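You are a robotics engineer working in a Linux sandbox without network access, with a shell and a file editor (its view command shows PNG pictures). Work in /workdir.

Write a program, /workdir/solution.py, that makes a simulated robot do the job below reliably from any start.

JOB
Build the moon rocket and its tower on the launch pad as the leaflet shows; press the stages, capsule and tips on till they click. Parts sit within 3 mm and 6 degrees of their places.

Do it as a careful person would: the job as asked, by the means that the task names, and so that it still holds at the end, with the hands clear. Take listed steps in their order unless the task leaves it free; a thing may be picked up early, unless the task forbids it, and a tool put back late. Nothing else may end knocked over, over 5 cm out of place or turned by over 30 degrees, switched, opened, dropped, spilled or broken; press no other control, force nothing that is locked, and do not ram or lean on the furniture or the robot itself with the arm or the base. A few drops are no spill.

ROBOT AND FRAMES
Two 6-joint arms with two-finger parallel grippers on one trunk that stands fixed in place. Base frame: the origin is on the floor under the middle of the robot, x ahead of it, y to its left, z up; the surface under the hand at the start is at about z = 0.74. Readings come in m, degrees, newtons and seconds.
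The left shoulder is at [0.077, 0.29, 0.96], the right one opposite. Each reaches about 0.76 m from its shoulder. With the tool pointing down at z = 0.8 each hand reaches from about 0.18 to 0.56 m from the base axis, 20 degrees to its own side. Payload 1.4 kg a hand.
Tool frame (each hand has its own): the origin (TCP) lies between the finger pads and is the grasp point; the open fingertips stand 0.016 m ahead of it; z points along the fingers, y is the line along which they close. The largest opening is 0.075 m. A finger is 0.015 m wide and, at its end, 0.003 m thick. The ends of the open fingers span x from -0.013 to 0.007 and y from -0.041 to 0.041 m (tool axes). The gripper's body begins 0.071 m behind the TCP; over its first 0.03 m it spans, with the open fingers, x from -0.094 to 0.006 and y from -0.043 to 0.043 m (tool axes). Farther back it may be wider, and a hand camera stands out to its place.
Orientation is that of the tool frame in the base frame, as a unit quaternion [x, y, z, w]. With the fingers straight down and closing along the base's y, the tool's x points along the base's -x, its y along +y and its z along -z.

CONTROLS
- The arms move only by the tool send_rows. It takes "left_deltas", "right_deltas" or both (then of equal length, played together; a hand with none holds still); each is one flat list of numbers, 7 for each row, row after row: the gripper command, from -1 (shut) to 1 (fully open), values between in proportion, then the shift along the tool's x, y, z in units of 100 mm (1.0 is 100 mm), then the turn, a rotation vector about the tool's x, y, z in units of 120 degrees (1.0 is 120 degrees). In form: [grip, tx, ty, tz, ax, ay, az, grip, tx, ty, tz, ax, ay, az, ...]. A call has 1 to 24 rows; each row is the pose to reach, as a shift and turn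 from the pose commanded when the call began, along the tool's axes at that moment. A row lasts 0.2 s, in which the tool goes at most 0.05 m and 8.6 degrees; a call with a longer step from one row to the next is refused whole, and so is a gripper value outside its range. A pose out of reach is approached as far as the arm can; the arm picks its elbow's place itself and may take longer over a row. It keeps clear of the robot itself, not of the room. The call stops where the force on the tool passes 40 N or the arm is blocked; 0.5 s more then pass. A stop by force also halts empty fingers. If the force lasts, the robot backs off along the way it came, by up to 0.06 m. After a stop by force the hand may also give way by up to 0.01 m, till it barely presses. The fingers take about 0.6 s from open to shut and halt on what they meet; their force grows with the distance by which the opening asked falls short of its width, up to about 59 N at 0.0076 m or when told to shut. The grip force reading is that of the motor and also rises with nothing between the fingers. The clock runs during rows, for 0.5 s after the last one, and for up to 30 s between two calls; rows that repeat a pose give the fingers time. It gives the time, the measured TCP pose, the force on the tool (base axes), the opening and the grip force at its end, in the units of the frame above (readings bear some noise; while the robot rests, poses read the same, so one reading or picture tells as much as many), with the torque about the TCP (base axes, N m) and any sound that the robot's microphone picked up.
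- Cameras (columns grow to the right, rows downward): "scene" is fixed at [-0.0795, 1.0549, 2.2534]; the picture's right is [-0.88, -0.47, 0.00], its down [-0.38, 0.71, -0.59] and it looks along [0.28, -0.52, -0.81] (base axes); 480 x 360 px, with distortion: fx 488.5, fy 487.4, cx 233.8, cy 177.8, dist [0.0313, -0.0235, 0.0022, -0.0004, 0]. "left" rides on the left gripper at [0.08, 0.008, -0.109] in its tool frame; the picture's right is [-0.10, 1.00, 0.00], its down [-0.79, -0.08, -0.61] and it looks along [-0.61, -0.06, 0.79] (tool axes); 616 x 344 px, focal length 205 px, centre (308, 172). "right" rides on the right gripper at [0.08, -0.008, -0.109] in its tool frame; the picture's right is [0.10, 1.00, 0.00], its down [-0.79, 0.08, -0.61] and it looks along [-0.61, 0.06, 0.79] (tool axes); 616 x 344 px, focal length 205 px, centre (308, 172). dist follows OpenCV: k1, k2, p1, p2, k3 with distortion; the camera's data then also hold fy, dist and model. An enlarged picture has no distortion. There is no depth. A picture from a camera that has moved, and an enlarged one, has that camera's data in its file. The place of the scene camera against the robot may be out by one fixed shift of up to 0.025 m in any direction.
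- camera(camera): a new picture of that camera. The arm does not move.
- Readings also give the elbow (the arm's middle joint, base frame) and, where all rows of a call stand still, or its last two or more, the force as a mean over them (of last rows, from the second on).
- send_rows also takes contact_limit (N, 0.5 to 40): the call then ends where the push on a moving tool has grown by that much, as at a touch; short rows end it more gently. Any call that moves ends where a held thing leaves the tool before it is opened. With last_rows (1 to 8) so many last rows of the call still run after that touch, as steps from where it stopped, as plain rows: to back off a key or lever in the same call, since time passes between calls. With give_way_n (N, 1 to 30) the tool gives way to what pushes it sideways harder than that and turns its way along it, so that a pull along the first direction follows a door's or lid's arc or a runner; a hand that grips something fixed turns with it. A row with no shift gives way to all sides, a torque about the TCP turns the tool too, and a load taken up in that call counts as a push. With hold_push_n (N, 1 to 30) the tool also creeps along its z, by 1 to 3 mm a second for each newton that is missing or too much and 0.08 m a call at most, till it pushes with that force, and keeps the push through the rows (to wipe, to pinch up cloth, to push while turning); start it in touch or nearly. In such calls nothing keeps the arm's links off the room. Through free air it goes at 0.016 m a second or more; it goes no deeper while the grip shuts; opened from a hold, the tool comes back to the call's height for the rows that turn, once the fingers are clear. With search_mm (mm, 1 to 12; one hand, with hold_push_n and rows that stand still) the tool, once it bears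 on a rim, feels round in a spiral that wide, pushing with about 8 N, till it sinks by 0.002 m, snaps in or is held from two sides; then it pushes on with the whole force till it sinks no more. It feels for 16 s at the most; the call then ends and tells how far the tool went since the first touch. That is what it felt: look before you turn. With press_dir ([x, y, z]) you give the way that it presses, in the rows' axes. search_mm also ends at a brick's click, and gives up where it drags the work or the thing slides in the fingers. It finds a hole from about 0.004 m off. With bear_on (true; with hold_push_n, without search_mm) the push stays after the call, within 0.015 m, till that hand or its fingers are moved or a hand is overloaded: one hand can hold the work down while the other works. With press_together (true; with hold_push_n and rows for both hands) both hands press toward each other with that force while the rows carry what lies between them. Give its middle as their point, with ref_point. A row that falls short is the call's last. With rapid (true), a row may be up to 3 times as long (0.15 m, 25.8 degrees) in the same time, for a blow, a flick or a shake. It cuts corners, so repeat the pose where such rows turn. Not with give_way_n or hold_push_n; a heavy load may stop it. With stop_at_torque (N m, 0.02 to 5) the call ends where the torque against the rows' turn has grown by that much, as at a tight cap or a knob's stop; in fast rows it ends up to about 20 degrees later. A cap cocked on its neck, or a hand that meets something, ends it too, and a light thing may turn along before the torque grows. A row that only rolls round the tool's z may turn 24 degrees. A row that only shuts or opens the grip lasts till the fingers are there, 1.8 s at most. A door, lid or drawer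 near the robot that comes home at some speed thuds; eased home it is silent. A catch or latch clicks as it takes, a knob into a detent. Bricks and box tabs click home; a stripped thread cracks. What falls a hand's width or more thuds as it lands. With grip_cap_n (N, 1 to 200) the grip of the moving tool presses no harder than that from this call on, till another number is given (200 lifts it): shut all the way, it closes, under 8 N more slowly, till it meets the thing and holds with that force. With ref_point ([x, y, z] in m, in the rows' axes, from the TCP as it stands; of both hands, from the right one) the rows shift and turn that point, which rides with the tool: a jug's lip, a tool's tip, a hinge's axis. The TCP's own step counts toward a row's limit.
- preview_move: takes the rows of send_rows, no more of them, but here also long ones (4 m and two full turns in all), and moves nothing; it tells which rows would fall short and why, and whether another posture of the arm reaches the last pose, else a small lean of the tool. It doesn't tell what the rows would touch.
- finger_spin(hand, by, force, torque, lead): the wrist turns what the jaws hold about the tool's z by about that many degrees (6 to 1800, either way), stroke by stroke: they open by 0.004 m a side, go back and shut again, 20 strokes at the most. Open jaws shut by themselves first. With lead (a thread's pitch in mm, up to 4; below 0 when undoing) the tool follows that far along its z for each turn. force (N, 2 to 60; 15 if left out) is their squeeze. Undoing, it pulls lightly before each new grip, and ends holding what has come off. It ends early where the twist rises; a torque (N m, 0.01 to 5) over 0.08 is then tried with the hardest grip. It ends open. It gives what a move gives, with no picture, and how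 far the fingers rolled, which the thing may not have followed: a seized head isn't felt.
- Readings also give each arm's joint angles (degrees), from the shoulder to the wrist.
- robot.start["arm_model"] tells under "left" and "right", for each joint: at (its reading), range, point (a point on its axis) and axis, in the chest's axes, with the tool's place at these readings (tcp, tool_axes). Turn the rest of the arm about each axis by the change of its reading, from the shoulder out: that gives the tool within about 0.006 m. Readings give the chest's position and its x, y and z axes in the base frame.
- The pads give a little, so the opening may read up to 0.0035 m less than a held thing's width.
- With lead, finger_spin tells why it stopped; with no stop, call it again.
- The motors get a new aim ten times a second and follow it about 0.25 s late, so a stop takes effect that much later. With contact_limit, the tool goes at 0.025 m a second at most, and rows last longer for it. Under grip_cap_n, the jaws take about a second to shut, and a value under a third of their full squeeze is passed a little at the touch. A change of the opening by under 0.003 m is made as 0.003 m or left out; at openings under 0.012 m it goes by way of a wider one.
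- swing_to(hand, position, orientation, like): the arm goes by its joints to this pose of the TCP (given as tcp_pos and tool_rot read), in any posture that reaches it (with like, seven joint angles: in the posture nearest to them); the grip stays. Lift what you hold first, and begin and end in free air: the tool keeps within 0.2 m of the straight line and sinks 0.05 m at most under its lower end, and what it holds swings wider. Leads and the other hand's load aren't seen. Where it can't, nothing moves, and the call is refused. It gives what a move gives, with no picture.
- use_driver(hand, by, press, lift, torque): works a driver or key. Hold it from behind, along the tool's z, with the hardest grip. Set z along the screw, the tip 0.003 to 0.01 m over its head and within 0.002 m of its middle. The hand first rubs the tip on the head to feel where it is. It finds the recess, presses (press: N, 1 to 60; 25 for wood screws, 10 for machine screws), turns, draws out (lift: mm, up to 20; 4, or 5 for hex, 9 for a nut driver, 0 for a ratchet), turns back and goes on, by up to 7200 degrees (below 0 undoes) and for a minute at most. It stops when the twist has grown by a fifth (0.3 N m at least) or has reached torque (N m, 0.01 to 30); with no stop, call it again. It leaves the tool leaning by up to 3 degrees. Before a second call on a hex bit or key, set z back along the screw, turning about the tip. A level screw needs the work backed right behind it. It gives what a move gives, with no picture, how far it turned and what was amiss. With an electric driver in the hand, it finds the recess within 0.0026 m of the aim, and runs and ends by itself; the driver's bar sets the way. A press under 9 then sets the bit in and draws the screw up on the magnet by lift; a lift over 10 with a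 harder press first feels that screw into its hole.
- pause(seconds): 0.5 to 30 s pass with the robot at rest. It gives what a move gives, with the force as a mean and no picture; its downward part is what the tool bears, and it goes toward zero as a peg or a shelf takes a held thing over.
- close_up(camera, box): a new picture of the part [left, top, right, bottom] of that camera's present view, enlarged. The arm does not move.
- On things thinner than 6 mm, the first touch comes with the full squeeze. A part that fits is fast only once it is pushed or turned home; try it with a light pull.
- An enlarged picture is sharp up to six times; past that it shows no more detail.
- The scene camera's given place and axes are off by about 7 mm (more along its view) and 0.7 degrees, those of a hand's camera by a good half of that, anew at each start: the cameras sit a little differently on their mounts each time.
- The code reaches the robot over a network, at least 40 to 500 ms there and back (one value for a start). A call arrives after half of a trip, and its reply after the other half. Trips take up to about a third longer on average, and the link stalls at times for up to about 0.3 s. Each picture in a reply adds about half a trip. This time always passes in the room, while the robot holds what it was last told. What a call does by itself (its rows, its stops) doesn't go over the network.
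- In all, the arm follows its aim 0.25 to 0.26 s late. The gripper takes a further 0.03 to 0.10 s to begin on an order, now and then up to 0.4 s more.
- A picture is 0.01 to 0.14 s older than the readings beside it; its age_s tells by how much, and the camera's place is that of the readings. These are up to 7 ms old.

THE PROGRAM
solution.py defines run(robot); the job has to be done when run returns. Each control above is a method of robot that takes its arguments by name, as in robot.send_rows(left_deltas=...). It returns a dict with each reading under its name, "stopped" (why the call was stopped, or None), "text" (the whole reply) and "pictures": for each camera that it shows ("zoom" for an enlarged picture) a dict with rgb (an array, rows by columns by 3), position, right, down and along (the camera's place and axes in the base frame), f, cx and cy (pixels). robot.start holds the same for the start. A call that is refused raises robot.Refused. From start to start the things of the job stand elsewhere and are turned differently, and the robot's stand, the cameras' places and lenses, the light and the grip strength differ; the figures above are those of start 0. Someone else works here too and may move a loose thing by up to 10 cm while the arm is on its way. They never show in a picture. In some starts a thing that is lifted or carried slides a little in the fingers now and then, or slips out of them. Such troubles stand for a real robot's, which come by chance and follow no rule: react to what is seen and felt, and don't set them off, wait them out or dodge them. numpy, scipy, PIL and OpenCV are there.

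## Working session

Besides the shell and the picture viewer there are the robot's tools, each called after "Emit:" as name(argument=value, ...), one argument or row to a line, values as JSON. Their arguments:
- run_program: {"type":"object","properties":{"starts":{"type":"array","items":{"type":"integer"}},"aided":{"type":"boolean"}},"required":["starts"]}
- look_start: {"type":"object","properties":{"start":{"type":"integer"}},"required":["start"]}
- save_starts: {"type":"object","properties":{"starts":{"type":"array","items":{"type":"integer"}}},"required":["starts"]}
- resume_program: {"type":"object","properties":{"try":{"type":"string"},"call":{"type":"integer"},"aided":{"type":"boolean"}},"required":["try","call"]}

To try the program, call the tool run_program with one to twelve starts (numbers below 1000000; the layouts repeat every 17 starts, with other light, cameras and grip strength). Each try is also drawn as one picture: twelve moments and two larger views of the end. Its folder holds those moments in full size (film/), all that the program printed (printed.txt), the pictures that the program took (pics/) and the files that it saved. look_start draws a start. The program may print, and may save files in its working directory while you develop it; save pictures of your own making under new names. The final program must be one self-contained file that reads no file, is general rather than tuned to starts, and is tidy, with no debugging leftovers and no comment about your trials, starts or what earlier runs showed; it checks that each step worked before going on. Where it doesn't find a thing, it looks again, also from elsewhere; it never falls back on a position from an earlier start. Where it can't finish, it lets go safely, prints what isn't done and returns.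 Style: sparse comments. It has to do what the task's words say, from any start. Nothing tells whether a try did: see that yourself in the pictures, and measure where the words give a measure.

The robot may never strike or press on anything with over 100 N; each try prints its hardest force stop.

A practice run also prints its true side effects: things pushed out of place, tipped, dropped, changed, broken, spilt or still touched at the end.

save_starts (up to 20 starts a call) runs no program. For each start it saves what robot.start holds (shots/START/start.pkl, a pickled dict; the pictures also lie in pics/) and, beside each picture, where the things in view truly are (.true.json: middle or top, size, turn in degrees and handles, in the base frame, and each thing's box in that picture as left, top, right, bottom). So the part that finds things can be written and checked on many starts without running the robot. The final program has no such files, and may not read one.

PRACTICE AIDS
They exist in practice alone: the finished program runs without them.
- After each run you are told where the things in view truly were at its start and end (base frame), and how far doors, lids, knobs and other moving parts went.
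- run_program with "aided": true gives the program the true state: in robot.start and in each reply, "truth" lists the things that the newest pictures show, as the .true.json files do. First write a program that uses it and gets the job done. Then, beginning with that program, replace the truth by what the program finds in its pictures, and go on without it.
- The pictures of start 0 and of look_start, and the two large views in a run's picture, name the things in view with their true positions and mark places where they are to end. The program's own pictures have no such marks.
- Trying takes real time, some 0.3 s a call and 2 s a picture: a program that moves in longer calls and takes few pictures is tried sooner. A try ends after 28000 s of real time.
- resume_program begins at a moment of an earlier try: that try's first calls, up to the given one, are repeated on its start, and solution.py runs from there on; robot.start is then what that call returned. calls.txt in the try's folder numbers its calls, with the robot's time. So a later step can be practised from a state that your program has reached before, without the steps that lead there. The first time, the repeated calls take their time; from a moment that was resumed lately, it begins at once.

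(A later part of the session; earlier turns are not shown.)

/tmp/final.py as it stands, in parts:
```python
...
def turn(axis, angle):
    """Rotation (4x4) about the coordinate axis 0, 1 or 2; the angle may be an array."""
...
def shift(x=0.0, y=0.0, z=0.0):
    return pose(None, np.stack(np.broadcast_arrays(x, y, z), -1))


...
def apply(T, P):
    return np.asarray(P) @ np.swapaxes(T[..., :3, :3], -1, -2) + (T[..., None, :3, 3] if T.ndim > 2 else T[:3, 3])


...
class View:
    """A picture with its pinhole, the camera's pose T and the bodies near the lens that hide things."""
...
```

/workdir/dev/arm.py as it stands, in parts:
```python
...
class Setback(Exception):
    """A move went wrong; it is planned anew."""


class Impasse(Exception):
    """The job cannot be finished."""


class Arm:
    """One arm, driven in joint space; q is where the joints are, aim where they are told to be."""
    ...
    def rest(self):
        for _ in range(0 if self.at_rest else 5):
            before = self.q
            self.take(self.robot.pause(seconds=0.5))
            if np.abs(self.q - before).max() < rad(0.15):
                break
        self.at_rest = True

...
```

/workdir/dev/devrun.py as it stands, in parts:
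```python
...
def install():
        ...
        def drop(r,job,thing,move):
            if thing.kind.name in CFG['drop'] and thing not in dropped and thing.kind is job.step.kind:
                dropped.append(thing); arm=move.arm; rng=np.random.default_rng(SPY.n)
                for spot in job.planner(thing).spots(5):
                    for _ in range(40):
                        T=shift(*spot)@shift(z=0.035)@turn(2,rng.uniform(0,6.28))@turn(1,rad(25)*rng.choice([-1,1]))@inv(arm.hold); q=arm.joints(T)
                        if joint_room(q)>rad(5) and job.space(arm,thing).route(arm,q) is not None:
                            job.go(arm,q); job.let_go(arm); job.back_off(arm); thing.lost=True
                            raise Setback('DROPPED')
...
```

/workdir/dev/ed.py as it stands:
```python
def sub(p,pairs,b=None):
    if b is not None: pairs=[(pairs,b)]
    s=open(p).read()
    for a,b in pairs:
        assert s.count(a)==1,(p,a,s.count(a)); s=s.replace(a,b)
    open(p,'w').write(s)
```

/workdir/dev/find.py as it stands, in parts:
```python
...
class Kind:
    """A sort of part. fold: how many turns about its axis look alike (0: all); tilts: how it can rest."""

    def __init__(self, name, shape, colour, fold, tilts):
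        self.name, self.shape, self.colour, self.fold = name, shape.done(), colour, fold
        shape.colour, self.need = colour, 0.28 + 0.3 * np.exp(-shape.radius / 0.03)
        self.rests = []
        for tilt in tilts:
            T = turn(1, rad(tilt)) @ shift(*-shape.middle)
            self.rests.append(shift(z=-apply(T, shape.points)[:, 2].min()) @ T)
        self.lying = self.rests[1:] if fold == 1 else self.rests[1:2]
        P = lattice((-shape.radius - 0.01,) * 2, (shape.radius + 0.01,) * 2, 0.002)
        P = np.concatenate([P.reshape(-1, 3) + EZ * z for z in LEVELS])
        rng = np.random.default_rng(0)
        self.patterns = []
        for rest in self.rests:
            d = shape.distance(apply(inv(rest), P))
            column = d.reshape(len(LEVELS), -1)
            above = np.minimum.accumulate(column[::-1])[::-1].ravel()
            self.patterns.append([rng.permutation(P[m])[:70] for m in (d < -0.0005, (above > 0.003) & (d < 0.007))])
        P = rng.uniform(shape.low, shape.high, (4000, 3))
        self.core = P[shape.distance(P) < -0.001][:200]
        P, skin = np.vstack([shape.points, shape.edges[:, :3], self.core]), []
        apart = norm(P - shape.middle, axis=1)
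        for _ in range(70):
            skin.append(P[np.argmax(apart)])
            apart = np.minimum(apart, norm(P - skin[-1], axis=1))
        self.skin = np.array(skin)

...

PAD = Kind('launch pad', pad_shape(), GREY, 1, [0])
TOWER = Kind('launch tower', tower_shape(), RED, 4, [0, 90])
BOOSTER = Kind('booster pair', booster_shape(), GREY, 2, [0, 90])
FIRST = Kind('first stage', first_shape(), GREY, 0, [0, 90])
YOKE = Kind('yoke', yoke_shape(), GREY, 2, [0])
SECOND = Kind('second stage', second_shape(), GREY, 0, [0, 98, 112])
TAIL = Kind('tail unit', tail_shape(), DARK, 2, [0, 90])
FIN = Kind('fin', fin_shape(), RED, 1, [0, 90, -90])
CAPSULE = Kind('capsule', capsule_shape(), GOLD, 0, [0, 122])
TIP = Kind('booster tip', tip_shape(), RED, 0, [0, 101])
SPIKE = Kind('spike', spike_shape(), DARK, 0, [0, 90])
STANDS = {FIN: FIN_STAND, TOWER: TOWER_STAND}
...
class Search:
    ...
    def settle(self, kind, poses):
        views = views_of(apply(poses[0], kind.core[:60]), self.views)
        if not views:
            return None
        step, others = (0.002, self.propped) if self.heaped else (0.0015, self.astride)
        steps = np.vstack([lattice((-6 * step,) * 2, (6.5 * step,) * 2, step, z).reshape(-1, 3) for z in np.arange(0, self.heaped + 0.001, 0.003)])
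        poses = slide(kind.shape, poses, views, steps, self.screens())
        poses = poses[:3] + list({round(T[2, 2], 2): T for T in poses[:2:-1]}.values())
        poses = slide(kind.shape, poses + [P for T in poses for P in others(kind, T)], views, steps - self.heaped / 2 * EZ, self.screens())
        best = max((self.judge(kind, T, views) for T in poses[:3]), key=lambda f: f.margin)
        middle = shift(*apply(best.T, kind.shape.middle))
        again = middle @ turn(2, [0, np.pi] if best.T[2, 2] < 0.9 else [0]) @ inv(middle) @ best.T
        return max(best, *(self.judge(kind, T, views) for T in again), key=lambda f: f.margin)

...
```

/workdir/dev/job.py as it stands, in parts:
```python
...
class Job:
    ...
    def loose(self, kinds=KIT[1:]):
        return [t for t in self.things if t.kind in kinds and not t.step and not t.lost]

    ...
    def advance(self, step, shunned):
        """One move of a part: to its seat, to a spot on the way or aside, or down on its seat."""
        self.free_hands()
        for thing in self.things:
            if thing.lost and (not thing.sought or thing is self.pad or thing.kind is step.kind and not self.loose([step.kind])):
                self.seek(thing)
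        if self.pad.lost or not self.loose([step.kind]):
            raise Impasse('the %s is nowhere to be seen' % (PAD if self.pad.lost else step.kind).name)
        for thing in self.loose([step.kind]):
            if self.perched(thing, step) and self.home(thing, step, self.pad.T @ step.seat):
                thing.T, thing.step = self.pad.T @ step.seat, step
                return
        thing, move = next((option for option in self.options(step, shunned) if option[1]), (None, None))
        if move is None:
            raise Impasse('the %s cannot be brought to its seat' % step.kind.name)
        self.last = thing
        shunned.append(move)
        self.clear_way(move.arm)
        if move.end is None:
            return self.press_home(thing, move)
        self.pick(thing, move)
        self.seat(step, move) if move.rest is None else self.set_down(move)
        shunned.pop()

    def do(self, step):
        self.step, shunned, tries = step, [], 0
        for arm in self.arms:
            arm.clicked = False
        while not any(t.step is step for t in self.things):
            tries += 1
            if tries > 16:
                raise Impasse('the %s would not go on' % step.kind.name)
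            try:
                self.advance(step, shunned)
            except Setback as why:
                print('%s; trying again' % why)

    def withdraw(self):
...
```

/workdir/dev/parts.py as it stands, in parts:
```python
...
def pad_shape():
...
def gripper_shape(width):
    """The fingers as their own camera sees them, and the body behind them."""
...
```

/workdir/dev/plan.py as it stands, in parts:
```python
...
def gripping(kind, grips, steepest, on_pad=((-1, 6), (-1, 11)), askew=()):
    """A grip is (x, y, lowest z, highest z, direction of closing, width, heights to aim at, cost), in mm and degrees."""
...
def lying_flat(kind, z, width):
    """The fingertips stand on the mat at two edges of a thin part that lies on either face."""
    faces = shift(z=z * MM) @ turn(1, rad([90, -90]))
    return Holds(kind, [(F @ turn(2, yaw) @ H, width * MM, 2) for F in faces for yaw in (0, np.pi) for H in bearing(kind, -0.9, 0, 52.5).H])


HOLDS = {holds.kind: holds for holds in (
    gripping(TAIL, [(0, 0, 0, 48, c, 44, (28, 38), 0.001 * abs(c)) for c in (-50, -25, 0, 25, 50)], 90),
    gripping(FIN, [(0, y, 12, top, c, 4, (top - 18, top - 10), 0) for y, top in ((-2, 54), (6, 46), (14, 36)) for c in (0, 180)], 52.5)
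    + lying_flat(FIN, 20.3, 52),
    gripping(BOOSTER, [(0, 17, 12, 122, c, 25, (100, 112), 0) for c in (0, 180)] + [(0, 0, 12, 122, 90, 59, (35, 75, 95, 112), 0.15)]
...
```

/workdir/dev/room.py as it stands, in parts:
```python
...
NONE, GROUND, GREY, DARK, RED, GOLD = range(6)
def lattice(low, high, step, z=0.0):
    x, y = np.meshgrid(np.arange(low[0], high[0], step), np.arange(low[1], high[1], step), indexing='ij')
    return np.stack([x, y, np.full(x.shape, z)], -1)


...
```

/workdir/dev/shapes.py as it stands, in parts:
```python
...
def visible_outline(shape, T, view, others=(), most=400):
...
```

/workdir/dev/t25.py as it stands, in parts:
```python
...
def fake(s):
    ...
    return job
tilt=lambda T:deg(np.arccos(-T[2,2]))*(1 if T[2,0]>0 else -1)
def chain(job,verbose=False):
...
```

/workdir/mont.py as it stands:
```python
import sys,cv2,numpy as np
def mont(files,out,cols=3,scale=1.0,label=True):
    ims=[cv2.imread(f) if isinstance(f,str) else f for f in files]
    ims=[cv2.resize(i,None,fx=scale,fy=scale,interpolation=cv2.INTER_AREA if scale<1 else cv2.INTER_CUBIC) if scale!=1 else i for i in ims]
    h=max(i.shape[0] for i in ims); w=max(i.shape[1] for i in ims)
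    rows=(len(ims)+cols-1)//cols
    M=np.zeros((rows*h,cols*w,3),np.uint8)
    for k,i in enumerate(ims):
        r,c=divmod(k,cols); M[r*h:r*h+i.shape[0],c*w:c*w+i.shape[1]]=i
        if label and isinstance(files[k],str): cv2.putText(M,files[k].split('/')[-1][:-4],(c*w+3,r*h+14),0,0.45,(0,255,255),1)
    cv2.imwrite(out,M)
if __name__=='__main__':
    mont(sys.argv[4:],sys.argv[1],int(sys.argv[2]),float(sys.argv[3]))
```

```bash
cd /workdir/runs/047_start6/ov; python3 /workdir/mont.py /workdir/pics/a.png 2 1.0 0179_check_hold_fin.jpg 0183_check_hold_fin.jpg 0188_check_hold_fin.jpg 0282_check_hold_fin.jpg; cd /workdir/runs; cat 04[1-7]_*/trace.txt | grep "fit check_hold fin" | awk '{print $8}' | sort -n | awk '{a[NR]=$1} END {for(i=1;i<=10;i++) printf "%s ", a[int(NR*i/10)]; print NR}'; sed -n 1,100p ../dev/shapes.py
```

```text
33 51 61 68 73 80 87 96 110 161 5309
from vis import *
from scipy.spatial import ConvexHull
from scipy.stats import theilslopes


class Shape:
    """A rigid body made of turned and flat-faced pieces, given in millimetres."""

    def __init__(self):
        self.solids, self.cones, self.rows, self.holes = [], [], [], []

    def line(self, a, b, n1, n2=None, step=2.0):
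        a, b = np.array(a, float), np.array(b, float)
        k = max(1, int(round(norm(b - a) / step)))
        P = a + (b - a) * (np.arange(k)[:, None] + 0.5) / k
        self.rows.append(np.c_[P * MM, np.tile(np.r_[unit(b - a), unit(n1), unit(n1 if n2 is None else n2), 0], (k, 1))])
        return self

    def circle(self, r, z, n1, n2=None, at=(0, 0), keep=None, faint=False):
        """n1 and n2 are the (outward, upward) normals of the faces that meet in it; a faint one shows only as a contour."""
        a = np.linspace(0, 2 * np.pi, max(16, int(np.pi * r)), endpoint=False) + 0.05
        out = np.c_[np.cos(a), np.sin(a), 0 * a]
        P = out * r + (*at, z)
        normals = np.hstack([unit(out * n[0] + EZ * n[1]) for n in (n1, n2 or n1)])
        rows = np.c_[P * MM, np.cross(EZ, out), normals, 0 * a + faint]
        self.rows.append(rows if keep is None else rows[keep(P)])
        return self

    def solid(self, points):
        planes = np.unique(np.round(ConvexHull(np.array(points, float) * MM).equations, 6), axis=0)
        self.solids.append((planes, np.array(points, float) * MM))
        return self

    def lathe(self, profile, at=(0, 0), smooth=25, keep=None):
        """The profile runs from the bottom to the top as (radius, height) pairs."""
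        p = np.array([(0, profile[0][1]), *profile, (0, profile[-1][1])], float)
        d = unit(np.diff(p, axis=0))
        n = np.c_[d[:, 1], -d[:, 0]]
        ring = np.c_[np.cos(np.arange(12) * np.pi / 6), np.sin(np.arange(12) * np.pi / 6)]
        piece = []
        for i in range(1, len(p) - 1):
            self.circle(*p[i], tuple(n[i - 1]), tuple(n[i]), at, keep, d[i - 1] @ d[i] > np.cos(rad(smooth)))
            if p[i + 1, 1] > p[i, 1]:
                self.cones.append(np.r_[at, p[i], p[i + 1]] * MM)
            piece.append(np.c_[ring * p[i, 0] + at, np.full(12, p[i, 1])])
            if i == len(p) - 2 or d[i - 1, 0] * d[i, 1] - d[i - 1, 1] * d[i, 0] < -1e-6:
                if np.ptp(np.vstack(piece)[:, 2]) > 0:
                    self.solid(np.vstack(piece))
                piece = piece[-1:]
        return self

    def prism(self, outline, axis, low, high, edges=True):
        """A convex outline, counter-clockwise about the given coordinate axis, drawn out along it."""
        ends = [np.roll(np.c_[np.full(len(outline), c), outline], axis, 1) for c in (low, high)]
        e = np.eye(3)[axis]
        side = unit(np.cross(np.roll(ends[0], -1, 0) - ends[0], e))
        for i in range(len(outline) if edges else 0):
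            self.line(ends[0][i], ends[1][i], side[i - 1], side[i])
            for V, n in zip(ends, (-e, e)):
                self.line(V[i], V[(i + 1) % len(V)], side[i], n)
        return self.solid(np.vstack(ends))

    def box(self, x0, x1, y0, y1, z0, z1, edges=True):
        return self.prism([(x0, y0), (x1, y0), (x1, y1), (x0, y1)], 2, z0, z1, edges)

    def hole(self, r, top, at=(0, 0)):
        self.holes.append(np.r_[at, r] * MM)
        return self.circle(r, top, (0, 1), at=at).circle(r, 0, (0, -1), at=at)

    def loop(self, corners, z, n=EZ):
        for a, b in zip(corners, corners[1:] + corners[:1]):
            self.line((*a, z), (*b, z), n)
        return self

    def done(self):
        self.edges = np.vstack(self.rows) if self.rows else np.zeros((0, 13))
        self.cones = np.array(self.cones).reshape(-1, 6)
        self.planes = np.vstack([s[0] for s in self.solids]).astype(np.float32)
        self.first = np.cumsum([0] + [len(s[0]) for s in self.solids[:-1]])
        self.points = np.vstack([s[1] for s in self.solids])
        self.low, self.high = self.points.min(0), self.points.max(0)
        self.middle = (self.low + self.high) / 2
        self.radius = norm(self.points - self.middle, axis=1).max()
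        return self

    def distance(self, P):
        """A lower bound of each point's distance from the body; below 0 inside."""
        d = np.asarray(P, np.float32) @ self.planes[:, :3].T + self.planes[:, 3]
        d = np.maximum.reduceat(d, self.first, axis=-1).min(-1)
        for x, y, r in self.holes:
            d = np.maximum(d, r - np.hypot(P[..., 0] - x, P[..., 1] - y))
        return d

    def hides(self, P, eye, slack=0.0004):
        """Which of the points lie behind the body as seen from the eye; all in the body's frame."""
        out = np.zeros(len(P), bool)
        d = P - eye
        t = np.clip((d @ (self.middle - eye)) / (d * d).sum(1), 0, 1)
        near = norm(eye + d * t[:, None] - self.middle, axis=1) < self.radius + max(0, -slack)
        if near.any():
```

View /workdir/pics/a.png

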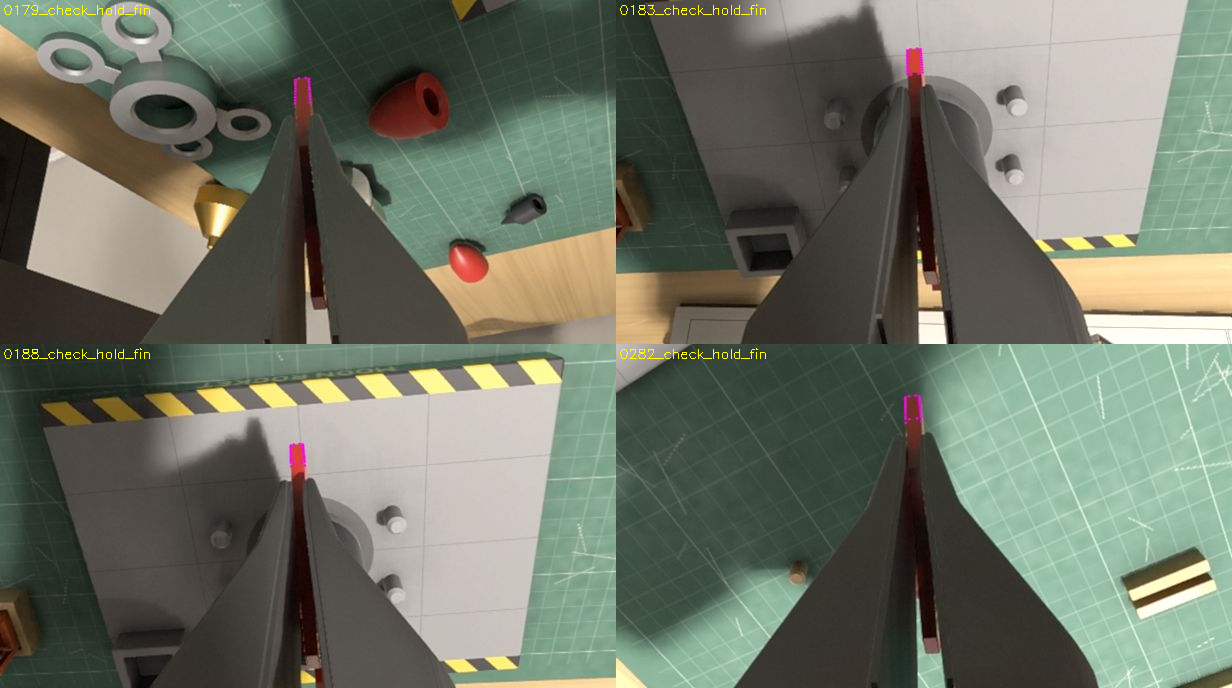

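```bash
cd /workdir/dev; cat > t62.py <<'EOF'
from t25 import *
job=fake(3); arm=job.arms[0]; Hs=HOLDS[FIN]
v=View(dict(rgb=np.zeros((344*4,616*4,3),np.uint8),f=205*4,cx=308*4,cy=172*4),arm.eye,np.zeros(2)); v.near=[(gripper_shape(0.0032),np.eye(4),-0.0015)]
rows={}
for H,w,c in zip(Hs.H,Hs.width,Hs.cost):
    if w>0.01: continue
    P,D=visible_outline(FIN.shape,inv(H),v)
    side='rod' if (H@arm.eye)[1,3]*0+H[1,0]<0 else 'out'
    g=apply(H,[-0.001,0,0.0085])*1000
    rows.setdefault((side,round(tilt(H)/7.5)*7.5),[]).append('%.0f,%.0f:%d'%(g[1],g[2],len(P)))
for k in sorted(rows): print(k,' '.join(rows[k]))
EOF
python3 t62.py; cd ../runs; cat 04[0-7]_*/trace.txt | grep -A40 "PLAN.* fin .*seat" | grep -E "PLAN.* fin .*seat|fit check_hold fin|fit sight_host" | awk '/PLAN/{if(l)print l; l=$(NF-6)" "$(NF-5)" "$(NF-4)" "$(NF-2)$(NF-1)" "$NF" |"; n=0; next} n++<1{l=l" "$8}' | sort -k7 | awk '{print}' | sort -t'|' -k2 -n | head -20
```

```text
('out', -52.5) -4,34:85 -0,38:87 -4,42:102 -0,46:105 4,26:60 8,30:62 4,34:79 8,38:83 12,16:39 16,20:40 12,24:53 16,28:54
('out', -45.0) -4,34:83 -0,38:86 -4,42:99 -0,46:102 4,26:61 8,30:62 4,34:69 8,38:78 12,16:35 16,20:40 12,24:51 16,28:52
('out', -37.5) -4,34:77 -0,38:83 -4,42:96 -0,46:98 4,26:59 8,30:60 4,34:69 8,38:71 12,16:33 16,20:36 12,24:50 16,28:52
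('out', -30.0) -3,34:77 -1,38:79 -3,42:93 -1,46:97 5,26:59 7,30:60 5,34:67 7,38:69 13,16:33 15,20:35 13,24:46 15,28:48
('out', -22.5) -3,34:76 -1,38:77 -3,42:85 -1,46:90 5,26:58 7,30:60 5,34:65 7,38:66 13,16:33 15,20:35 13,24:43 15,28:45
('out', -15.0) -3,34:75 -1,38:77 -3,42:81 -1,46:83 5,26:55 7,30:57 5,34:63 7,38:65 13,16:34 15,20:36 13,24:40 15,28:42
('out', -7.5) -2,34:74 -2,38:76 -2,42:80 -2,46:82 6,26:55 6,30:56 6,34:60 6,38:62 14,16:35 14,20:36 14,24:40 14,28:42
('out', 0.0) -2,34:73 -2,38:75 -2,41:76 -2,46:78 6,26:55 6,30:56 6,34:57 6,38:59 14,16:36 14,20:37 14,24:38 14,29:40
('out', 7.5) -2,38:74 -2,42:72 -2,46:74 6,30:56 6,34:55 6,38:56 14,20:38 14,24:36 14,28:38
('out', 15.0) -3,38:74 -1,42:69 -3,46:71 7,34:50 5,38:52 13,28:36
('out', 22.5) -1,42:54 -3,46:55 5,38:49
('out', 30.0) -1,42:49 -3,46:50
('out', 37.5) -4,46:45
('out', 45.0) -4,46:42
('rod', -52.5) -0,34:98 -4,38:100 -0,42:113 -4,46:114 8,26:83 4,30:90 8,34:107 4,38:108 16,16:80 12,20:81 16,24:88 12,28:88
('rod', -45.0) -0,34:98 -4,38:100 -0,42:110 -4,46:111 8,26:95 4,30:97 8,34:107 4,38:109 16,16:88 12,20:89 16,24:102 12,28:103
('rod', -37.5) -0,34:97 -4,38:98 -0,42:108 -4,46:109 8,26:97 4,30:98 8,34:109 4,38:109 16,16:93 12,20:95 16,24:105 12,28:107
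('rod', -30.0) -1,34:92 -3,38:94 -1,42:106 -3,46:107 7,26:97 5,30:98 7,34:110 5,38:113 15,16:98 13,20:99 15,24:111 13,28:112
('rod', -22.5) -1,34:90 -3,38:91 -1,42:99 -3,46:99 7,26:100 5,30:101 7,34:109 5,38:110 15,16:105 13,20:107 15,24:112 13,28:114
('rod', -15.0) -1,34:85 -3,38:86 -1,42:95 -3,46:95 7,26:102 5,30:103 7,34:106 5,38:106 15,16:106 13,20:107 15,24:110 13,28:110
('rod', -7.5) -2,34:89 -2,38:91 -2,42:96 -2,46:97 6,26:99 6,30:102 6,34:104 6,38:105 14,16:110 14,20:111 14,24:114 14,28:115
('rod', 0.0) -2,34:93 -2,38:94 -2,41:97 -2,46:98 6,26:105 6,30:107 6,34:108 6,38:110 14,16:115 14,20:122 14,24:123 14,29:124
('rod', 7.5) -2,34:100 -2,38:103 -2,42:101 -2,46:105 6,26:123 6,30:124 6,34:123 6,38:125 14,16:138 14,20:139 14,24:137 14,28:139
('rod', 15.0) -3,34:110 -1,38:112 -3,42:109 -1,46:111 5,26:126 7,30:127 5,34:125 7,38:126 13,16:142 15,20:142 13,24:139 15,28:140
('rod', 22.5) -3,34:103 -1,38:111 -3,42:94 -1,46:107 5,26:126 7,30:117 5,34:122 7,38:112 13,16:116 15,20:119 13,24:113 15,28:115
('rod', 30.0) -3,34:69 -1,38:92 -3,42:55 -1,46:86 5,26:110 7,30:112 5,34:107 7,38:108 13,16:125 15,20:127 13,24:122 15,28:122
('rod', 37.5) -4,34:75 -0,38:77 -4,42:59 -0,46:65 4,26:105 8,30:104 4,34:102 8,38:102 12,16:114 16,20:114 12,24:111 16,28:111
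('rod', 45.0) -4,34:61 -0,38:64 -4,42:47 -0,46:50 4,26:92 8,30:95 4,34:83 8,38:88 12,16:111 16,20:112 12,24:104 16,28:106
('rod', 52.5) -4,34:55 -0,38:63 -4,42:36 -0,46:44 4,26:88 8,30:92 4,34:78 8,38:84 12,16:106 16,20:108 12,24:99 16,28:102
w4 tilt -23->-22 H[-0.19.1 35.8] | 23
w4 tilt -15->-15 H[-0.17.8 36.4] | 24
w4 tilt -23->-23 H[-0.19.1 35.8] | 24
w4 tilt -23->-23 H[-0.19.1 35.8] | 24
w4 tilt -23->-23 H[-0.19.1 27.8] | 25
w4 tilt -23->-23 H[-0.19.1 35.8] | 25
w4 tilt -23->-22 H[-0.19.1 35.8] | 26
w4 tilt -15->-15 H[-0.17.8 36.4] | 27
w4 tilt -15->-15 H[-0.17.8 36.4] | 30
w4 tilt -23->-22 H[-0.19.1 35.8] | 31
tilt -30->-30 seat 20.427. ] | 32
w4 tilt -30->-30 H[-0.17.9 30.7] | 34
w4 tilt -15->-15 H[-0.17.8 36.4] | 35
w4 tilt -30->-30 H[-0.17.9 30.7] | 35
w4 tilt -23->-23 H[-0.19.1 35.8] | 36
w4 tilt -30->-30 H[-0.17.9 30.7] | 36
w4 tilt -30->-30 H[-0.17.9 30.7] | 40
w4 tilt -15->-15 H[-0.9.8 46.4] | 52
w4 tilt -15->-15 H[-0.-5.8 54.4] | 58
w4 tilt -23->-22 H[-0.-7.1 53.8] | 58
```

```bash
cd /workdir/dev; python3 - <<'EOF'
from ed import sub
sub('find.py',[('''(0: all); tilts: how it can rest."""

    def __init__(self, name, shape, colour, fold, tilts):''','''(0: all); tilts and rolls: how it can lie."""

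    def __init__(self, name, shape, colour, fold, tilts=(), rolls=(0,)):'''),
('''        for tilt in tilts:
            T = turn(1, rad(tilt)) @ shift(*-shape.middle)''','''        for tilt, roll in [(0, 0), *product(tilts, rolls)]:
            T = turn(1, rad(tilt)) @ turn(2, rad(roll)) @ shift(*-shape.middle)'''),
("self.rests[1:] if fold == 1 else self.rests[1:2]","self.rests[1:1 + len(rolls)]"),
("pad_shape(), GREY, 1, [0])","pad_shape(), GREY, 1)"),("RED, 4, [0, 90])","RED, 4, [90])"),("GREY, 2, [0, 90])","GREY, 2, [90])"),
("GREY, 0, [0, 90])","GREY, 0, [90])"),("GREY, 2, [0])","GREY, 2)"),("[0, 98, 112]","[98, 112]"),("DARK, 2, [0, 90])","DARK, 2, [90], range(0, 180, 30))"),
("RED, 1, [0, 90, -90])","RED, 1, [90], [0, 180])"),("[0, 122]","[122]"),("[0, 101]","[101]"),("DARK, 0, [0, 90])","DARK, 0, [90])"),
('''        steps = np.vstack([lattice((-6 * step,) * 2, (6.5 * step,) * 2, step, z).reshape(-1, 3) for z in np.arange(0, self.heaped + 0.001, 0.003)])
''','''        steps = np.array([*product(*[np.arange(-6, 7) * step] * 2, np.arange(0, self.heaped + 0.001, 0.003))])
''')])
sub('plan.py',[('''(28, 38), 0.001 * abs(c)) for c in (-50, -25, 0, 25, 50)], 90),''','''(28, 38), 0.001 * abs(c) + (c > 50)) for c in (-50, -25, 0, 25, 50, 75, 105)], 90),'''),
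('''    gripping(FIN, [(0, y, 12, top, c, 4, (top - 18, top - 10), 0) for y, top in ((-2, 54), (6, 46), (14, 36)) for c in (0, 180)], 52.5)
    + lying_flat(FIN, 20.3, 52),''','''    gripping(FIN, [(0, y, 12, top, c, 4, (top - 18, top - 10), 0.3 * (y > 10 and c == 0))
                   for y, top in ((-2, 54), (6, 46), (14, 36)) for c in (0, 180)], 52.5) + lying_flat(FIN, 20.3, 52),''')])
sub('arm.py','''    """A move went wrong; it is planned anew."""
''','''    """A move went wrong; it is planned anew."""
    weight = 1


class Puzzle(Setback):
    """A part is not to be found or not to be reached; it is looked for anew."""
    weight = 7
''')
sub('job.py',[("raise Impasse('the %s is nowhere to be seen'","raise Puzzle('the %s is nowhere to be seen'"),
('''            raise Impasse('the %s cannot be brought to its seat' % step.kind.name)
''','''            for thing in self.loose([step.kind]):
                thing.lost = True
            raise Puzzle('the %s cannot be brought to its seat' % step.kind.name)
'''),
('''        self.step, shunned, tries = step, [], 0
''','''        self.step, shunned, patience = step, [], 20
'''),
('''            tries += 1
            if tries > 16:
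                raise Impasse('the %s would not go on' % step.kind.name)
            try:
                self.advance(step, shunned)
            except Setback as why:
                print('%s; trying again' % why)
''','''            if patience <= 0:
                raise Impasse('the %s would not go on' % step.kind.name)
            try:
                self.advance(step, shunned)
                patience -= 1
            except Setback as why:
                print('Setback: %s.' % why)
                patience -= why.weight
''')])
sub('t25.py','np.arccos(-T[2,2])','np.arccos(np.clip(-T[2,2],-1,1))')
EOF
(timeout 560 python3 t61.py 0 14 1 > /tmp/a.txt 2>&1 & timeout 560 python3 t61.py 6,13 14 2 > /tmp/b.txt 2>&1; python3 t60.py 047_start1 93 | tail -2; wait); cat /tmp/a.txt /tmp/b.txt
```

```text
tail unit False [425.4 176.6 800.7] tilt 36 22s
1.2543377195609535
   5 [274. 259.] FAIL
tail unit fails 1 of 14 86s
yoke fails 0 of 14 10s
spike fails 0 of 14 135s
```

```bash
cd /workdir/dev; sed -i "s/turn(1,rad(25)\*rng.choice(\[-1,1\]))@inv(arm.hold)/turn(1,rad(CFG.get('tilt',25))*rng.choice([-1,1]))@turn(2,rng.uniform(0,6.28)*(thing.kind is not FIN))@inv(arm.hold)/; s/for _ in range(40):/for _ in range(300):/" devrun.py; echo '{"keep":true,"drop":["tail unit"],"tilt":55,"steps":1}' > cfg.json; python3 -c "import devrun"; grep -n "CFG.get('tilt" devrun.py | cut -c1-100
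```

```text
102:                        T=shift(*spot)@shift(z=0.035)@turn(2,rng.uniform(0,6.28))@turn(1,rad(CFG
```

Emit:
run_program(
  starts=[10,12,13,15,16,2],
  aided=true,
)

```text
start 10: the program ran to its end; ended at 3020 s after 1820 calls; force stops 0; side effects: none; picture: runs/048_start10/film.png
truly, at the start (base frame, m): launch pad middle [0.402, 0.106, 0.764], turned -13.0 degrees; tail unit middle [0.282, 0.392, 0.769], turned 9.0 degrees; tail fin middle [0.366, 0.358, 0.775], turned -90.0 degrees; short booster pair middle [0.56, 0.287, 0.816], turned 79.0 degrees; tail fin middle [0.365, 0.433, 0.775], turned -90.0 degrees; short booster pair middle [0.589, 0.403, 0.816], turned -89.0 degrees; booster yoke middle [0.425, -0.088, 0.755], turned -101.0 degrees; launch tower middle [0.559, -0.075, 0.833], turned -90.0 degrees; first stage middle [0.478, 0.481, 0.77], turned 93.0 degrees; red booster tip middle [0.305, -0.066, 0.759], turned 173.0 degrees; red booster tip middle [0.357, -0.279, 0.759], turned 141.0 degrees; red booster tip middle [0.55, -0.286, 0.759], turned -103.0 degrees; red booster tip middle [0.5, -0.118, 0.759], turned -64.0 degrees; second stage middle [0.592, 0.168, 0.768], turned -116.0 degrees; crew capsule middle [0.585, -0.197, 0.765], turned -5.0 degrees; nose spike middle [0.56, 0.017, 0.755], turned 134.0 degrees
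truly, at the end (base frame, m): launch pad middle [0.402, 0.106, 0.764], turned -13.0 degrees; tail unit middle [0.409, -0.212, 0.772], turned -22.0 degrees; tail fin middle [0.365, 0.361, 0.776], turned -90.0 degrees; short booster pair middle [0.561, 0.287, 0.816], turned 79.0 degrees; tail fin middle [0.365, 0.433, 0.775], turned -90.0 degrees; short booster pair middle [0.59, 0.403, 0.816], turned -89.0 degrees; booster yoke middle [0.425, -0.089, 0.755], turned -101.0 degrees; launch tower middle [0.56, -0.075, 0.833], turned -90.0 degrees; first stage middle [0.478, 0.481, 0.77], turned 93.0 degrees; red booster tip middle [0.305, -0.066, 0.759], turned 173.0 degrees; red booster tip middle [0.358, -0.279, 0.759], turned 141.0 degrees; red booster tip middle [0.551, -0.286, 0.759], turned -103.0 degrees; red booster tip middle [0.5, -0.118, 0.759], turned -64.0 degrees; second stage middle [0.592, 0.167, 0.768], turned -117.0 degrees; crew capsule middle [0.586, -0.197, 0.765], turned -5.0 degrees; nose spike middle [0.56, 0.017, 0.755], turned 134.0 degrees
Setback: DROPPED.
Setback: the tail unit is not where it was.
Setback: the tail unit does not go on.
Setback: the tail unit does not go on.
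Setback: the tail unit does not go on.
Setback: the tail unit does not go on.
Setback: the tail unit does not go on.
Setback: the tail unit does not go on.
Setback: the tail unit does not go on.
Setback: the tail unit does not go on.
Setback: the tail unit does not go on.
Setback: the tail unit does not go on.
Setback: the tail unit does not go on.
Setback: the tail unit does not go on.
Setback: the tail unit does not go on.
Setback: the tail unit does not go on.
Setback: the tail unit does not go on.
Setback: the tail unit does not go on.
Setback: the tail unit does not go on.
Setback: the tail unit does not go on.
~~~~^^^^^^^^^^^^^
  File "solution.py", line 10, in main
    if not any(t.step is step for t in job.things): job.do(step)
                                                    ~~~~~~^^^^^^
  File "/workdir/dev/devrun.py", line 52, in g
    r=f(*a,**k)
  File "/workdir/dev/job.py", line 526, in do
    raise Impasse('the %s would not go on' % step.kind.name)
arm.Impasse: the tail unit would not go on

start 12: the program ran to its end; ended at 229 s after 148 calls; force stops 0; side effects: none; picture: runs/048_start12/film.png
truly, at the start (base frame, m): launch pad middle [0.492, 0.19, 0.764], turned -7.0 degrees; tail unit middle [0.335, 0.143, 0.769], turned -13.0 degrees; tail fin middle [0.422, 0.46, 0.775], turned -90.0 degrees; short booster pair middle [0.397, 0.424, 0.816], turned -84.0 degrees; tail fin middle [0.422, 0.535, 0.775], turned -90.0 degrees; short booster pair middle [0.618, 0.471, 0.816], turned -46.0 degrees; booster yoke middle [0.351, 0.007, 0.755], turned -165.0 degrees; launch tower middle [0.612, 0.025, 0.833], turned -90.0 degrees; first stage middle [0.592, 0.567, 0.77], turned -8.0 degrees; red booster tip middle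 [0.629, -0.029, 0.759], turned 92.0 degrees; red booster tip middle [0.631, -0.157, 0.759], turned -58.0 degrees; red booster tip middle [0.503, -0.015, 0.759], turned 71.0 degrees; red booster tip middle [0.5, -0.273, 0.751], turned -125.0 degrees; second stage middle [0.559, 0.035, 0.768], turned -85.0 degrees; crew capsule middle [0.639, 0.11, 0.765], turned 55.0 degrees; nose spike middle [0.431, -0.039, 0.755], turned 112.0 degrees
truly, at the end (base frame, m): launch pad middle [0.492, 0.19, 0.764], turned -7.0 degrees; tail unit middle [0.492, 0.19, 0.79], turned 173.0 degrees; tail fin middle [0.422, 0.46, 0.775], turned -90.0 degrees; short booster pair middle [0.397, 0.424, 0.816], turned -84.0 degrees; tail fin middle [0.422, 0.535, 0.775], turned -90.0 degrees; short booster pair middle [0.618, 0.471, 0.816], turned -46.0 degrees; booster yoke middle [0.351, 0.007, 0.755], turned -165.0 degrees; launch tower middle [0.612, 0.025, 0.833], turned -90.0 degrees; first stage middle [0.592, 0.567, 0.77], turned -8.0 degrees; red booster tip middle [0.629, -0.029, 0.759], turned 92.0 degrees; red booster tip middle [0.631, -0.157, 0.759], turned -58.0 degrees; red booster tip middle [0.503, -0.015, 0.759], turned 71.0 degrees; red booster tip middle [0.5, -0.273, 0.751], turned -125.0 degrees; second stage middle [0.559, 0.035, 0.768], turned -85.0 degrees; crew capsule middle [0.639, 0.11, 0.765], turned 55.0 degrees; nose spike middle [0.431, -0.039, 0.755], turned 112.0 degrees
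Setback: DROPPED.

start 13: the program ran to its end; ended at 189 s after 144 calls; force stops 0; side effects: none; picture: runs/048_start13/film.png
truly, at the start (base frame, m): launch pad middle [0.474, 0.193, 0.763], turned -175.0 degrees; tail unit middle [0.475, 0.348, 0.772], turned -124.0 degrees; tail fin middle [0.48, 0.399, 0.775], turned -90.0 degrees; short booster pair middle [0.566, 0.322, 0.816], turned -17.0 degrees; tail fin middle [0.48, 0.474, 0.775], turned -90.0 degrees; short booster pair middle [0.636, 0.424, 0.816], turned 56.0 degrees; booster yoke middle [0.447, -0.081, 0.755], turned -5.0 degrees; launch tower middle [0.669, -0.036, 0.833], turned -90.0 degrees; first stage middle [0.634, 0.482, 0.77], turned -90.0 degrees; red booster tip middle [0.486, -0.241, 0.759], turned -86.0 degrees; red booster tip middle [0.716, -0.149, 0.759], turned 67.0 degrees; red booster tip middle [0.58, 0.029, 0.759], turned 95.0 degrees; red booster tip middle [0.396, -0.178, 0.753], turned -153.0 degrees; second stage middle [0.43, -0.276, 0.763], turned -66.0 degrees; crew capsule middle [0.707, 0.023, 0.765], turned -11.0 degrees; nose spike middle [0.698, -0.102, 0.755], turned 37.0 degrees
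truly, at the end (base frame, m): launch pad middle [0.474, 0.193, 0.763], turned -175.0 degrees; tail unit middle [0.474, 0.193, 0.789], turned 6.0 degrees; tail fin middle [0.48, 0.399, 0.775], turned -90.0 degrees; tail fin middle [0.48, 0.474, 0.775], turned -90.0 degrees; short booster pair middle [0.636, 0.424, 0.816], turned 56.0 degrees; booster yoke middle [0.447, -0.081, 0.755], turned -5.0 degrees; launch tower middle [0.669, -0.036, 0.833], turned -90.0 degrees; first stage middle [0.634, 0.482, 0.77], turned -90.0 degrees; red booster tip middle [0.486, -0.241, 0.759], turned -86.0 degrees; red booster tip middle [0.716, -0.149, 0.759], turned 67.0 degrees; red booster tip middle [0.58, 0.028, 0.759], turned 95.0 degrees; red booster tip middle [0.396, -0.178, 0.753], turned -154.0 degrees; second stage middle [0.429, -0.276, 0.763], turned -70.0 degrees; crew capsule middle [0.707, 0.023, 0.765], turned -11.0 degrees; nose spike middle [0.698, -0.102, 0.755], turned 37.0 degrees
Setback: DROPPED.

start 15: the program ran to its end; ended at 218 s after 136 calls; force stops 1, the hardest at 40 N; side effects: none; picture: runs/048_start15/film.png
truly, at the start (base frame, m): launch pad middle [0.394, 0.022, 0.764], turned 169.0 degrees; tail unit middle [0.58, 0.066, 0.772], turned 59.0 degrees; tail fin middle [0.372, 0.31, 0.775], turned -90.0 degrees; short booster pair middle [0.336, 0.26, 0.816], turned -166.0 degrees; tail fin middle [0.372, 0.385, 0.775], turned -90.0 degrees; short booster pair middle [0.555, 0.548, 0.752], turned 156.0 degrees; booster yoke middle [0.344, -0.142, 0.755], turned -48.0 degrees; launch tower middle [0.562, -0.125, 0.833], turned -90.0 degrees; first stage middle [0.488, 0.299, 0.77], turned 79.0 degrees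; red booster tip middle [0.493, -0.319, 0.759], turned -98.0 degrees; red booster tip middle [0.611, -0.193, 0.759], turned 14.0 degrees; red booster tip middle [0.511, -0.113, 0.759], turned 122.0 degrees; red booster tip middle [0.315, -0.249, 0.759], turned -14.0 degrees; second stage middle [0.586, 0.148, 0.768], turned 30.0 degrees; crew capsule middle [0.602, -0.25, 0.765], turned 18.0 degrees; nose spike middle [0.509, -0.362, 0.747], turned -41.0 degrees
truly, at the end (base frame, m): launch pad middle [0.394, 0.022, 0.764], turned 169.0 degrees; tail unit middle [0.394, 0.022, 0.79], turned -11.0 degrees; tail fin middle [0.372, 0.31, 0.775], turned -90.0 degrees; short booster pair middle [0.336, 0.26, 0.816], turned -166.0 degrees; tail fin middle [0.372, 0.385, 0.775], turned -90.0 degrees; short booster pair middle [0.555, 0.548, 0.752], turned 156.0 degrees; booster yoke middle [0.344, -0.142, 0.755], turned -48.0 degrees; launch tower middle [0.562, -0.125, 0.833], turned -90.0 degrees; first stage middle [0.488, 0.299, 0.77], turned 79.0 degrees; red booster tip middle [0.493, -0.319, 0.759], turned -98.0 degrees; red booster tip middle [0.611, -0.193, 0.759], turned 14.0 degrees; red booster tip middle [0.511, -0.113, 0.759], turned 122.0 degrees; red booster tip middle [0.315, -0.249, 0.759], turned -14.0 degrees; second stage middle [0.586, 0.148, 0.768], turned 30.0 degrees; crew capsule middle [0.602, -0.25, 0.765], turned 18.0 degrees; nose spike middle [0.509, -0.362, 0.747], turned -41.0 degrees
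Setback: the left hand was stopped: stopped in row 15 (left hand): the force on the tool passed its limit at 40 N (the readings are from after the stop); the commanded pose is now the measured one.

start 16: the program ran to its end; ended at 271 s after 147 calls; force stops 0; side effects: none; picture: runs/048_start16/film.png
truly, at the start (base frame, m): launch pad middle [0.547, 0.084, 0.764], turned -143.0 degrees; tail unit middle [0.656, 0.251, 0.772], turned -92.0 degrees; tail fin middle [0.422, 0.31, 0.775], turned -90.0 degrees; short booster pair middle [0.375, 0.143, 0.816], turned -55.0 degrees; tail fin middle [0.422, 0.385, 0.775], turned -90.0 degrees; short booster pair middle [0.644, 0.386, 0.816], turned -35.0 degrees; booster yoke middle [0.344, -0.11, 0.754], turned -99.0 degrees; launch tower middle [0.612, -0.125, 0.833], turned -90.0 degrees; first stage middle [0.496, 0.313, 0.77], turned 162.0 degrees; red booster tip middle [0.368, 0.007, 0.759], turned -174.0 degrees; red booster tip middle [0.44, -0.186, 0.759], turned -58.0 degrees; red booster tip middle [0.538, -0.302, 0.759], turned 1.0 degrees; red booster tip middle [0.401, -0.235, 0.759], turned -149.0 degrees; second stage middle [0.622, -0.206, 0.768], turned -8.0 degrees; crew capsule middle [0.558, -0.365, 0.761], turned 113.0 degrees; nose spike middle [0.555, -0.238, 0.755], turned 5.0 degrees
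truly, at the end (base frame, m): launch pad middle [0.547, 0.084, 0.764], turned -143.0 degrees; tail unit middle [0.547, 0.084, 0.79], turned -143.0 degrees; tail fin middle [0.422, 0.31, 0.775], turned -90.0 degrees; short booster pair middle [0.375, 0.143, 0.816], turned -55.0 degrees; tail fin middle [0.422, 0.385, 0.775], turned -90.0 degrees; short booster pair middle [0.644, 0.386, 0.816], turned -35.0 degrees; booster yoke middle [0.344, -0.11, 0.753], turned -99.0 degrees; launch tower middle [0.612, -0.125, 0.833], turned -90.0 degrees; first stage middle [0.496, 0.313, 0.77], turned 162.0 degrees; red booster tip middle [0.368, 0.007, 0.759], turned -174.0 degrees; red booster tip middle [0.44, -0.186, 0.759], turned -58.0 degrees; red booster tip middle [0.538, -0.302, 0.759], turned 1.0 degrees; red booster tip middle [0.401, -0.235, 0.759], turned -149.0 degrees; second stage middle [0.622, -0.206, 0.768], turned -8.0 degrees; crew capsule middle [0.558, -0.365, 0.761], turned 113.0 degrees; nose spike middle [0.555, -0.238, 0.755], turned 5.0 degrees
Setback: DROPPED.

start 2: the program ran to its end; ended at 202 s after 147 calls; force stops 0; side effects: none; picture: runs/048_start2/film.png
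truly, at the start (base frame, m): launch pad middle [0.48, 0.104, 0.764], turned -90.0 degrees; tail unit middle [0.364, 0.014, 0.772], turned 73.0 degrees; tail fin middle [0.379, 0.363, 0.775], turned -90.0 degrees; short booster pair middle [0.317, 0.294, 0.816], turned -52.0 degrees; tail fin middle [0.379, 0.438, 0.775], turned -90.0 degrees; short booster pair middle [0.596, 0.469, 0.816], turned 175.0 degrees; booster yoke middle [0.347, -0.302, 0.754], turned -45.0 degrees; launch tower middle [0.57, -0.071, 0.833], turned -90.0 degrees; first stage middle [0.379, 0.494, 0.77], turned 56.0 degrees; red booster tip middle [0.279, -0.045, 0.751], turned 144.0 degrees; red booster tip middle [0.437, -0.028, 0.759], turned 114.0 degrees; red booster tip middle [0.457, -0.155, 0.759], turned -95.0 degrees; red booster tip middle [0.569, -0.169, 0.759], turned -38.0 degrees; second stage middle [0.601, 0.124, 0.768], turned 31.0 degrees; crew capsule middle [0.362, -0.184, 0.765], turned -149.0 degrees; nose spike middle [0.455, -0.074, 0.755], turned 2.0 degrees
truly, at the end (base frame, m): launch pad middle [0.48, 0.104, 0.764], turned -90.0 degrees; tail unit middle [0.48, 0.104, 0.79], turned 90.0 degrees; tail fin middle [0.379, 0.363, 0.775], turned -90.0 degrees; short booster pair middle [0.317, 0.294, 0.816], turned -52.0 degrees; tail fin middle [0.379, 0.438, 0.775], turned -90.0 degrees; short booster pair middle [0.596, 0.469, 0.816], turned 175.0 degrees; booster yoke middle [0.347, -0.302, 0.754], turned -45.0 degrees; launch tower middle [0.57, -0.071, 0.833], turned -90.0 degrees; first stage middle [0.379, 0.494, 0.77], turned 56.0 degrees; red booster tip middle [0.279, -0.045, 0.751], turned 144.0 degrees; red booster tip middle [0.437, -0.028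, 0.759], turned 114.0 degrees; red booster tip middle [0.457, -0.155, 0.759], turned -95.0 degrees; red booster tip middle [0.569, -0.169, 0.759], turned -38.0 degrees; second stage middle [0.601, 0.124, 0.768], turned 31.0 degrees; crew capsule middle [0.362, -0.184, 0.765], turned -149.0 degrees; nose spike middle [0.455, -0.074, 0.755], turned 2.0 degrees
Setback: DROPPED.
```

```bash
cd /workdir/dev; for s in 10 12 13 15 16 2; do echo == $s; grep -E "PLAN|SETBACK|DONE|SEARCH|stopped|LOWER" ../runs/048_start$s/trace.txt | cut -c1-150 | head -$([ $s = 10 ] && echo 12 || echo 7); done; grep "fit measure" ../runs/048_start10/trace.txt | head -12 | cut -c1-170; cd ../runs/048_start10/ov; ls *measure*.jpg | head -12 | tr '\n' ' '
```

```text
== 10
  76 SEARCH 16 lost []
  76 PLAN t78 cpu26 tail unit [293.4 395.1 746.3] left cost 1.4 w44 tilt 26->30 seat H[-0.9 -1.9 43.7]
  94 SETBACK DROPPED
 116 SEARCH [('tail unit', array([355., -11., 748.]), 0)] lost []
 116 PLAN t162 cpu31 tail unit [355.1 -11.2 748. ] left cost 1.2 w44 tilt -15->-15 seat H[-1.9  1.6 43.5]
 120 SETBACK the tail unit is not where it was
 141 SEARCH [('tail unit', array([359., -57., 748.]), 0)] lost []
 141 PLAN t200 cpu34 tail unit [359.4 -56.9 748. ] right cost 1.2 w44 tilt -23->-22 seat H[-0.   3.2 43.2]
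 168 LOWER tail unit False [ 1.1  1.9 11.1  0.5 -0.3 -0.1]
 175 LOWER tail unit False [ 2.6  6.4 11.   1.5 -0.5  0.1]
 181 LOWER tail unit False [ 2.7  4.6 10.5  1.1 -0.7 -0. ]
 187 LOWER tail unit False [ 6.5  5.9 11.4  1.4 -1.6 -0.2]
== 12
  75 SEARCH 16 lost []
  75 PLAN t83 cpu25 tail unit [338.5 142.9 745.2] left cost 1.3 w44 tilt 22->15 seat H[ 0.  -0.6 44.1]
  93 SETBACK DROPPED
 115 SEARCH [('tail unit', array([ 405., -129.,  748.]), 0)] lost []
 115 PLAN t172 cpu28 tail unit [ 404.6 -129.2  748. ] left cost 1.4 w44 tilt -30->-30 seat H[ 3.   2.5 42.7]
 141 LOWER tail unit True [-0.2 -0.4  1.3  0.  -0.   0. ]
 147 DONE tail unit False
== 13
  75 SEARCH 16 lost []
  75 PLAN t72 cpu24 tail unit [465.3 349.2 748. ] left cost 1.1 w44 tilt -8->-8 seat H[ 1.4  1.1 43.8]
  93 SETBACK DROPPED
 113 SEARCH [('tail unit', array([429.,  25., 748.]), 0)] lost []
 113 PLAN t146 cpu27 tail unit [428.9  24.8 748. ] left cost 1.2 w44 tilt -15->-16 seat H[-1.9  1.6 43.5]
 137 LOWER tail unit True [ 0.5  0.3 -0.   0.1  0.   0.1]
 143 DONE tail unit False
== 15
  75 SEARCH 16 lost []
  75 PLAN t89 cpu24 tail unit [578.3  66.  748. ] left cost 1.2 w44 tilt -30->-30 seat H[-0.   3.9 42.7]
  94    !! stopped in row 15 (left hand): the force on the tool passed its limit at 40 N (the readings are from after the stop); the commanded pose is
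  95 SETBACK the left hand was stopped: stopped in row 15 (left hand): the force on the tool passed its limit at 40 N (the readings are from after the
 103 PLAN t160 cpu30 tail unit [458.6 160.  748. ] left cost 1.3 w44 tilt -0->0 seat H[ 0.8  0.6 44. ]
 129 LOWER tail unit True [-0.  -0.8 -0.4  0.1  0.1 -0. ]
 135 DONE tail unit False
== 16
  76 SEARCH 16 lost []
  76 PLAN t112 cpu23 tail unit [654.5 250.9 748.2] left cost 1.4 w44 tilt -30->-30 seat H[-0.   6.4 37. ]
  93 SETBACK DROPPED
 114 SEARCH [('tail unit', array([452., -72., 748.]), 0)] lost []
 114 PLAN t203 cpu29 tail unit [452.4 -72.3 748. ] left cost 1.4 w44 tilt -23->-23 seat H[-2.5  2.1 43.2]
 140 LOWER tail unit True [ 0.5 -0.7 -0.1  0.  -0.2  0.1]
 146 DONE tail unit False
== 2
  75 SEARCH 16 lost []
  75 PLAN t71 cpu30 tail unit [354.2  11.1 748. ] left cost 1.2 w44 tilt -15->-15 seat H[-0.   2.5 43.5]
  92 SETBACK DROPPED
 113 SEARCH [('tail unit', array([365., -89., 748.]), 0)] lost []
 113 PLAN t150 cpu35 tail unit [365.2 -88.6 748. ] left cost 1.3 w44 tilt -23->-23 seat H[ 2.5  2.1 43.2]
 140 LOWER tail unit True [-0.  -0.9 -0.6 -0.1  0.1 -0.2]
 146 DONE tail unit False
  80   fit measure tail unit sc 0.87 n 145 d [ 0.   0.9  0.1 -0.9 -0.4 12.3] sd [0.4 0.3 0.3] true [-4.9 -4.  -0.6] y9.0 t16
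  83   fit measure tail unit sc 0.90 n 140 d [ 0.4  0.2 -0.3 -0.3  0.   0.1] sd [0.5 0.6 0.2] true [-5.3 -4.2 -0.2] y9.0 t16
 116   fit measure tail unit sc 0.17 n 678 d [-0.3 -0.1 -0.1 -0.1  0.6  0.5] sd [0.1 0.1 0.2] true [ 22.3 -12.6 -23. ] y-129.0 t0
 116   fit measure launch pad sc 0.68 n 950 d [ 0.1 -0.3 -0.1  0.1 -0.1 -0.1] sd [0.1 0.1 0.1] true [-2.2 -1.8 -1. ] y-13.0 t0
 116   fit measure yoke sc 0.71 n 693 d [ 0.1 -0.   0.2 -0.1 -0.2 -0. ] sd [0.1 0.1 0.1] true [-0.3 -1.1 -0.2] y-101.0 t0
 116   fit measure booster tip sc 0.79 n 153 d [ 0.2 -0.2  0.2 -0.4 -0.3  0.5] sd [0.2 0.2 0.3] true [-0.9 -2.1 -0.2] y173.0 t101
 120   fit measure tail unit sc 0.20 n 240 d [-1.6 -1.1 -0.1  0.7 -0.9  0.6] sd [0.1 0.3 0.4] true [  5.5 -46.7   0.1] y-129.0 t0
 141   fit measure tail unit sc 0.21 n 621 d [-0.1 -0.  -0.6  0.5 -0.7 -1.2] sd [0.2 0.2 0.2] true [  4.  -47.8   0.6] y-129.0 t0
 141   fit measure launch pad sc 0.66 n 1343 d [-0.2 -0.3 -0.5  0.1 -0.   0. ] sd [0.1 0.1 0.1] true [-1.9 -1.9 -0.6] y-13.0 t0
 141   fit measure yoke sc 0.67 n 735 d [-0.2 -0.2  0.1 -0.2  0.  -0. ] sd [0.1 0.1 0.1] true [ 0.  -0.9 -0.1] y-101.0 t0
 141   fit measure booster tip sc 0.68 n 63 d [-0.3 -0.  -0.2 -0.3 -0.1  2.4] sd [0.7 0.9 0.7] true [-0.4 -2.3  0.2] y173.0 t101
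 147   fit measure tail unit sc 0.64 n 237 d [ 0.7  0.7 -0.5  0.1 -0.1  1.6] sd [0.2 0.2 0.3] true [-1.1 -2.7  0.5] y-129.0 t0
0080_measure_tailunit.jpg 0083_measure_tailunit.jpg 0116_measure_boostertip.jpg 0116_measure_launchpad.jpg 0116_measure_tailunit.jpg 0116_measure_yoke.jpg 0120_measure_tailunit.jpg 0141_measure_boostertip.jpg 0141_measure_launchpad.jpg 0141_measure_tailunit.jpg 0141_measure_yoke.jpg 0147_measure_tailunit.jpg 
```

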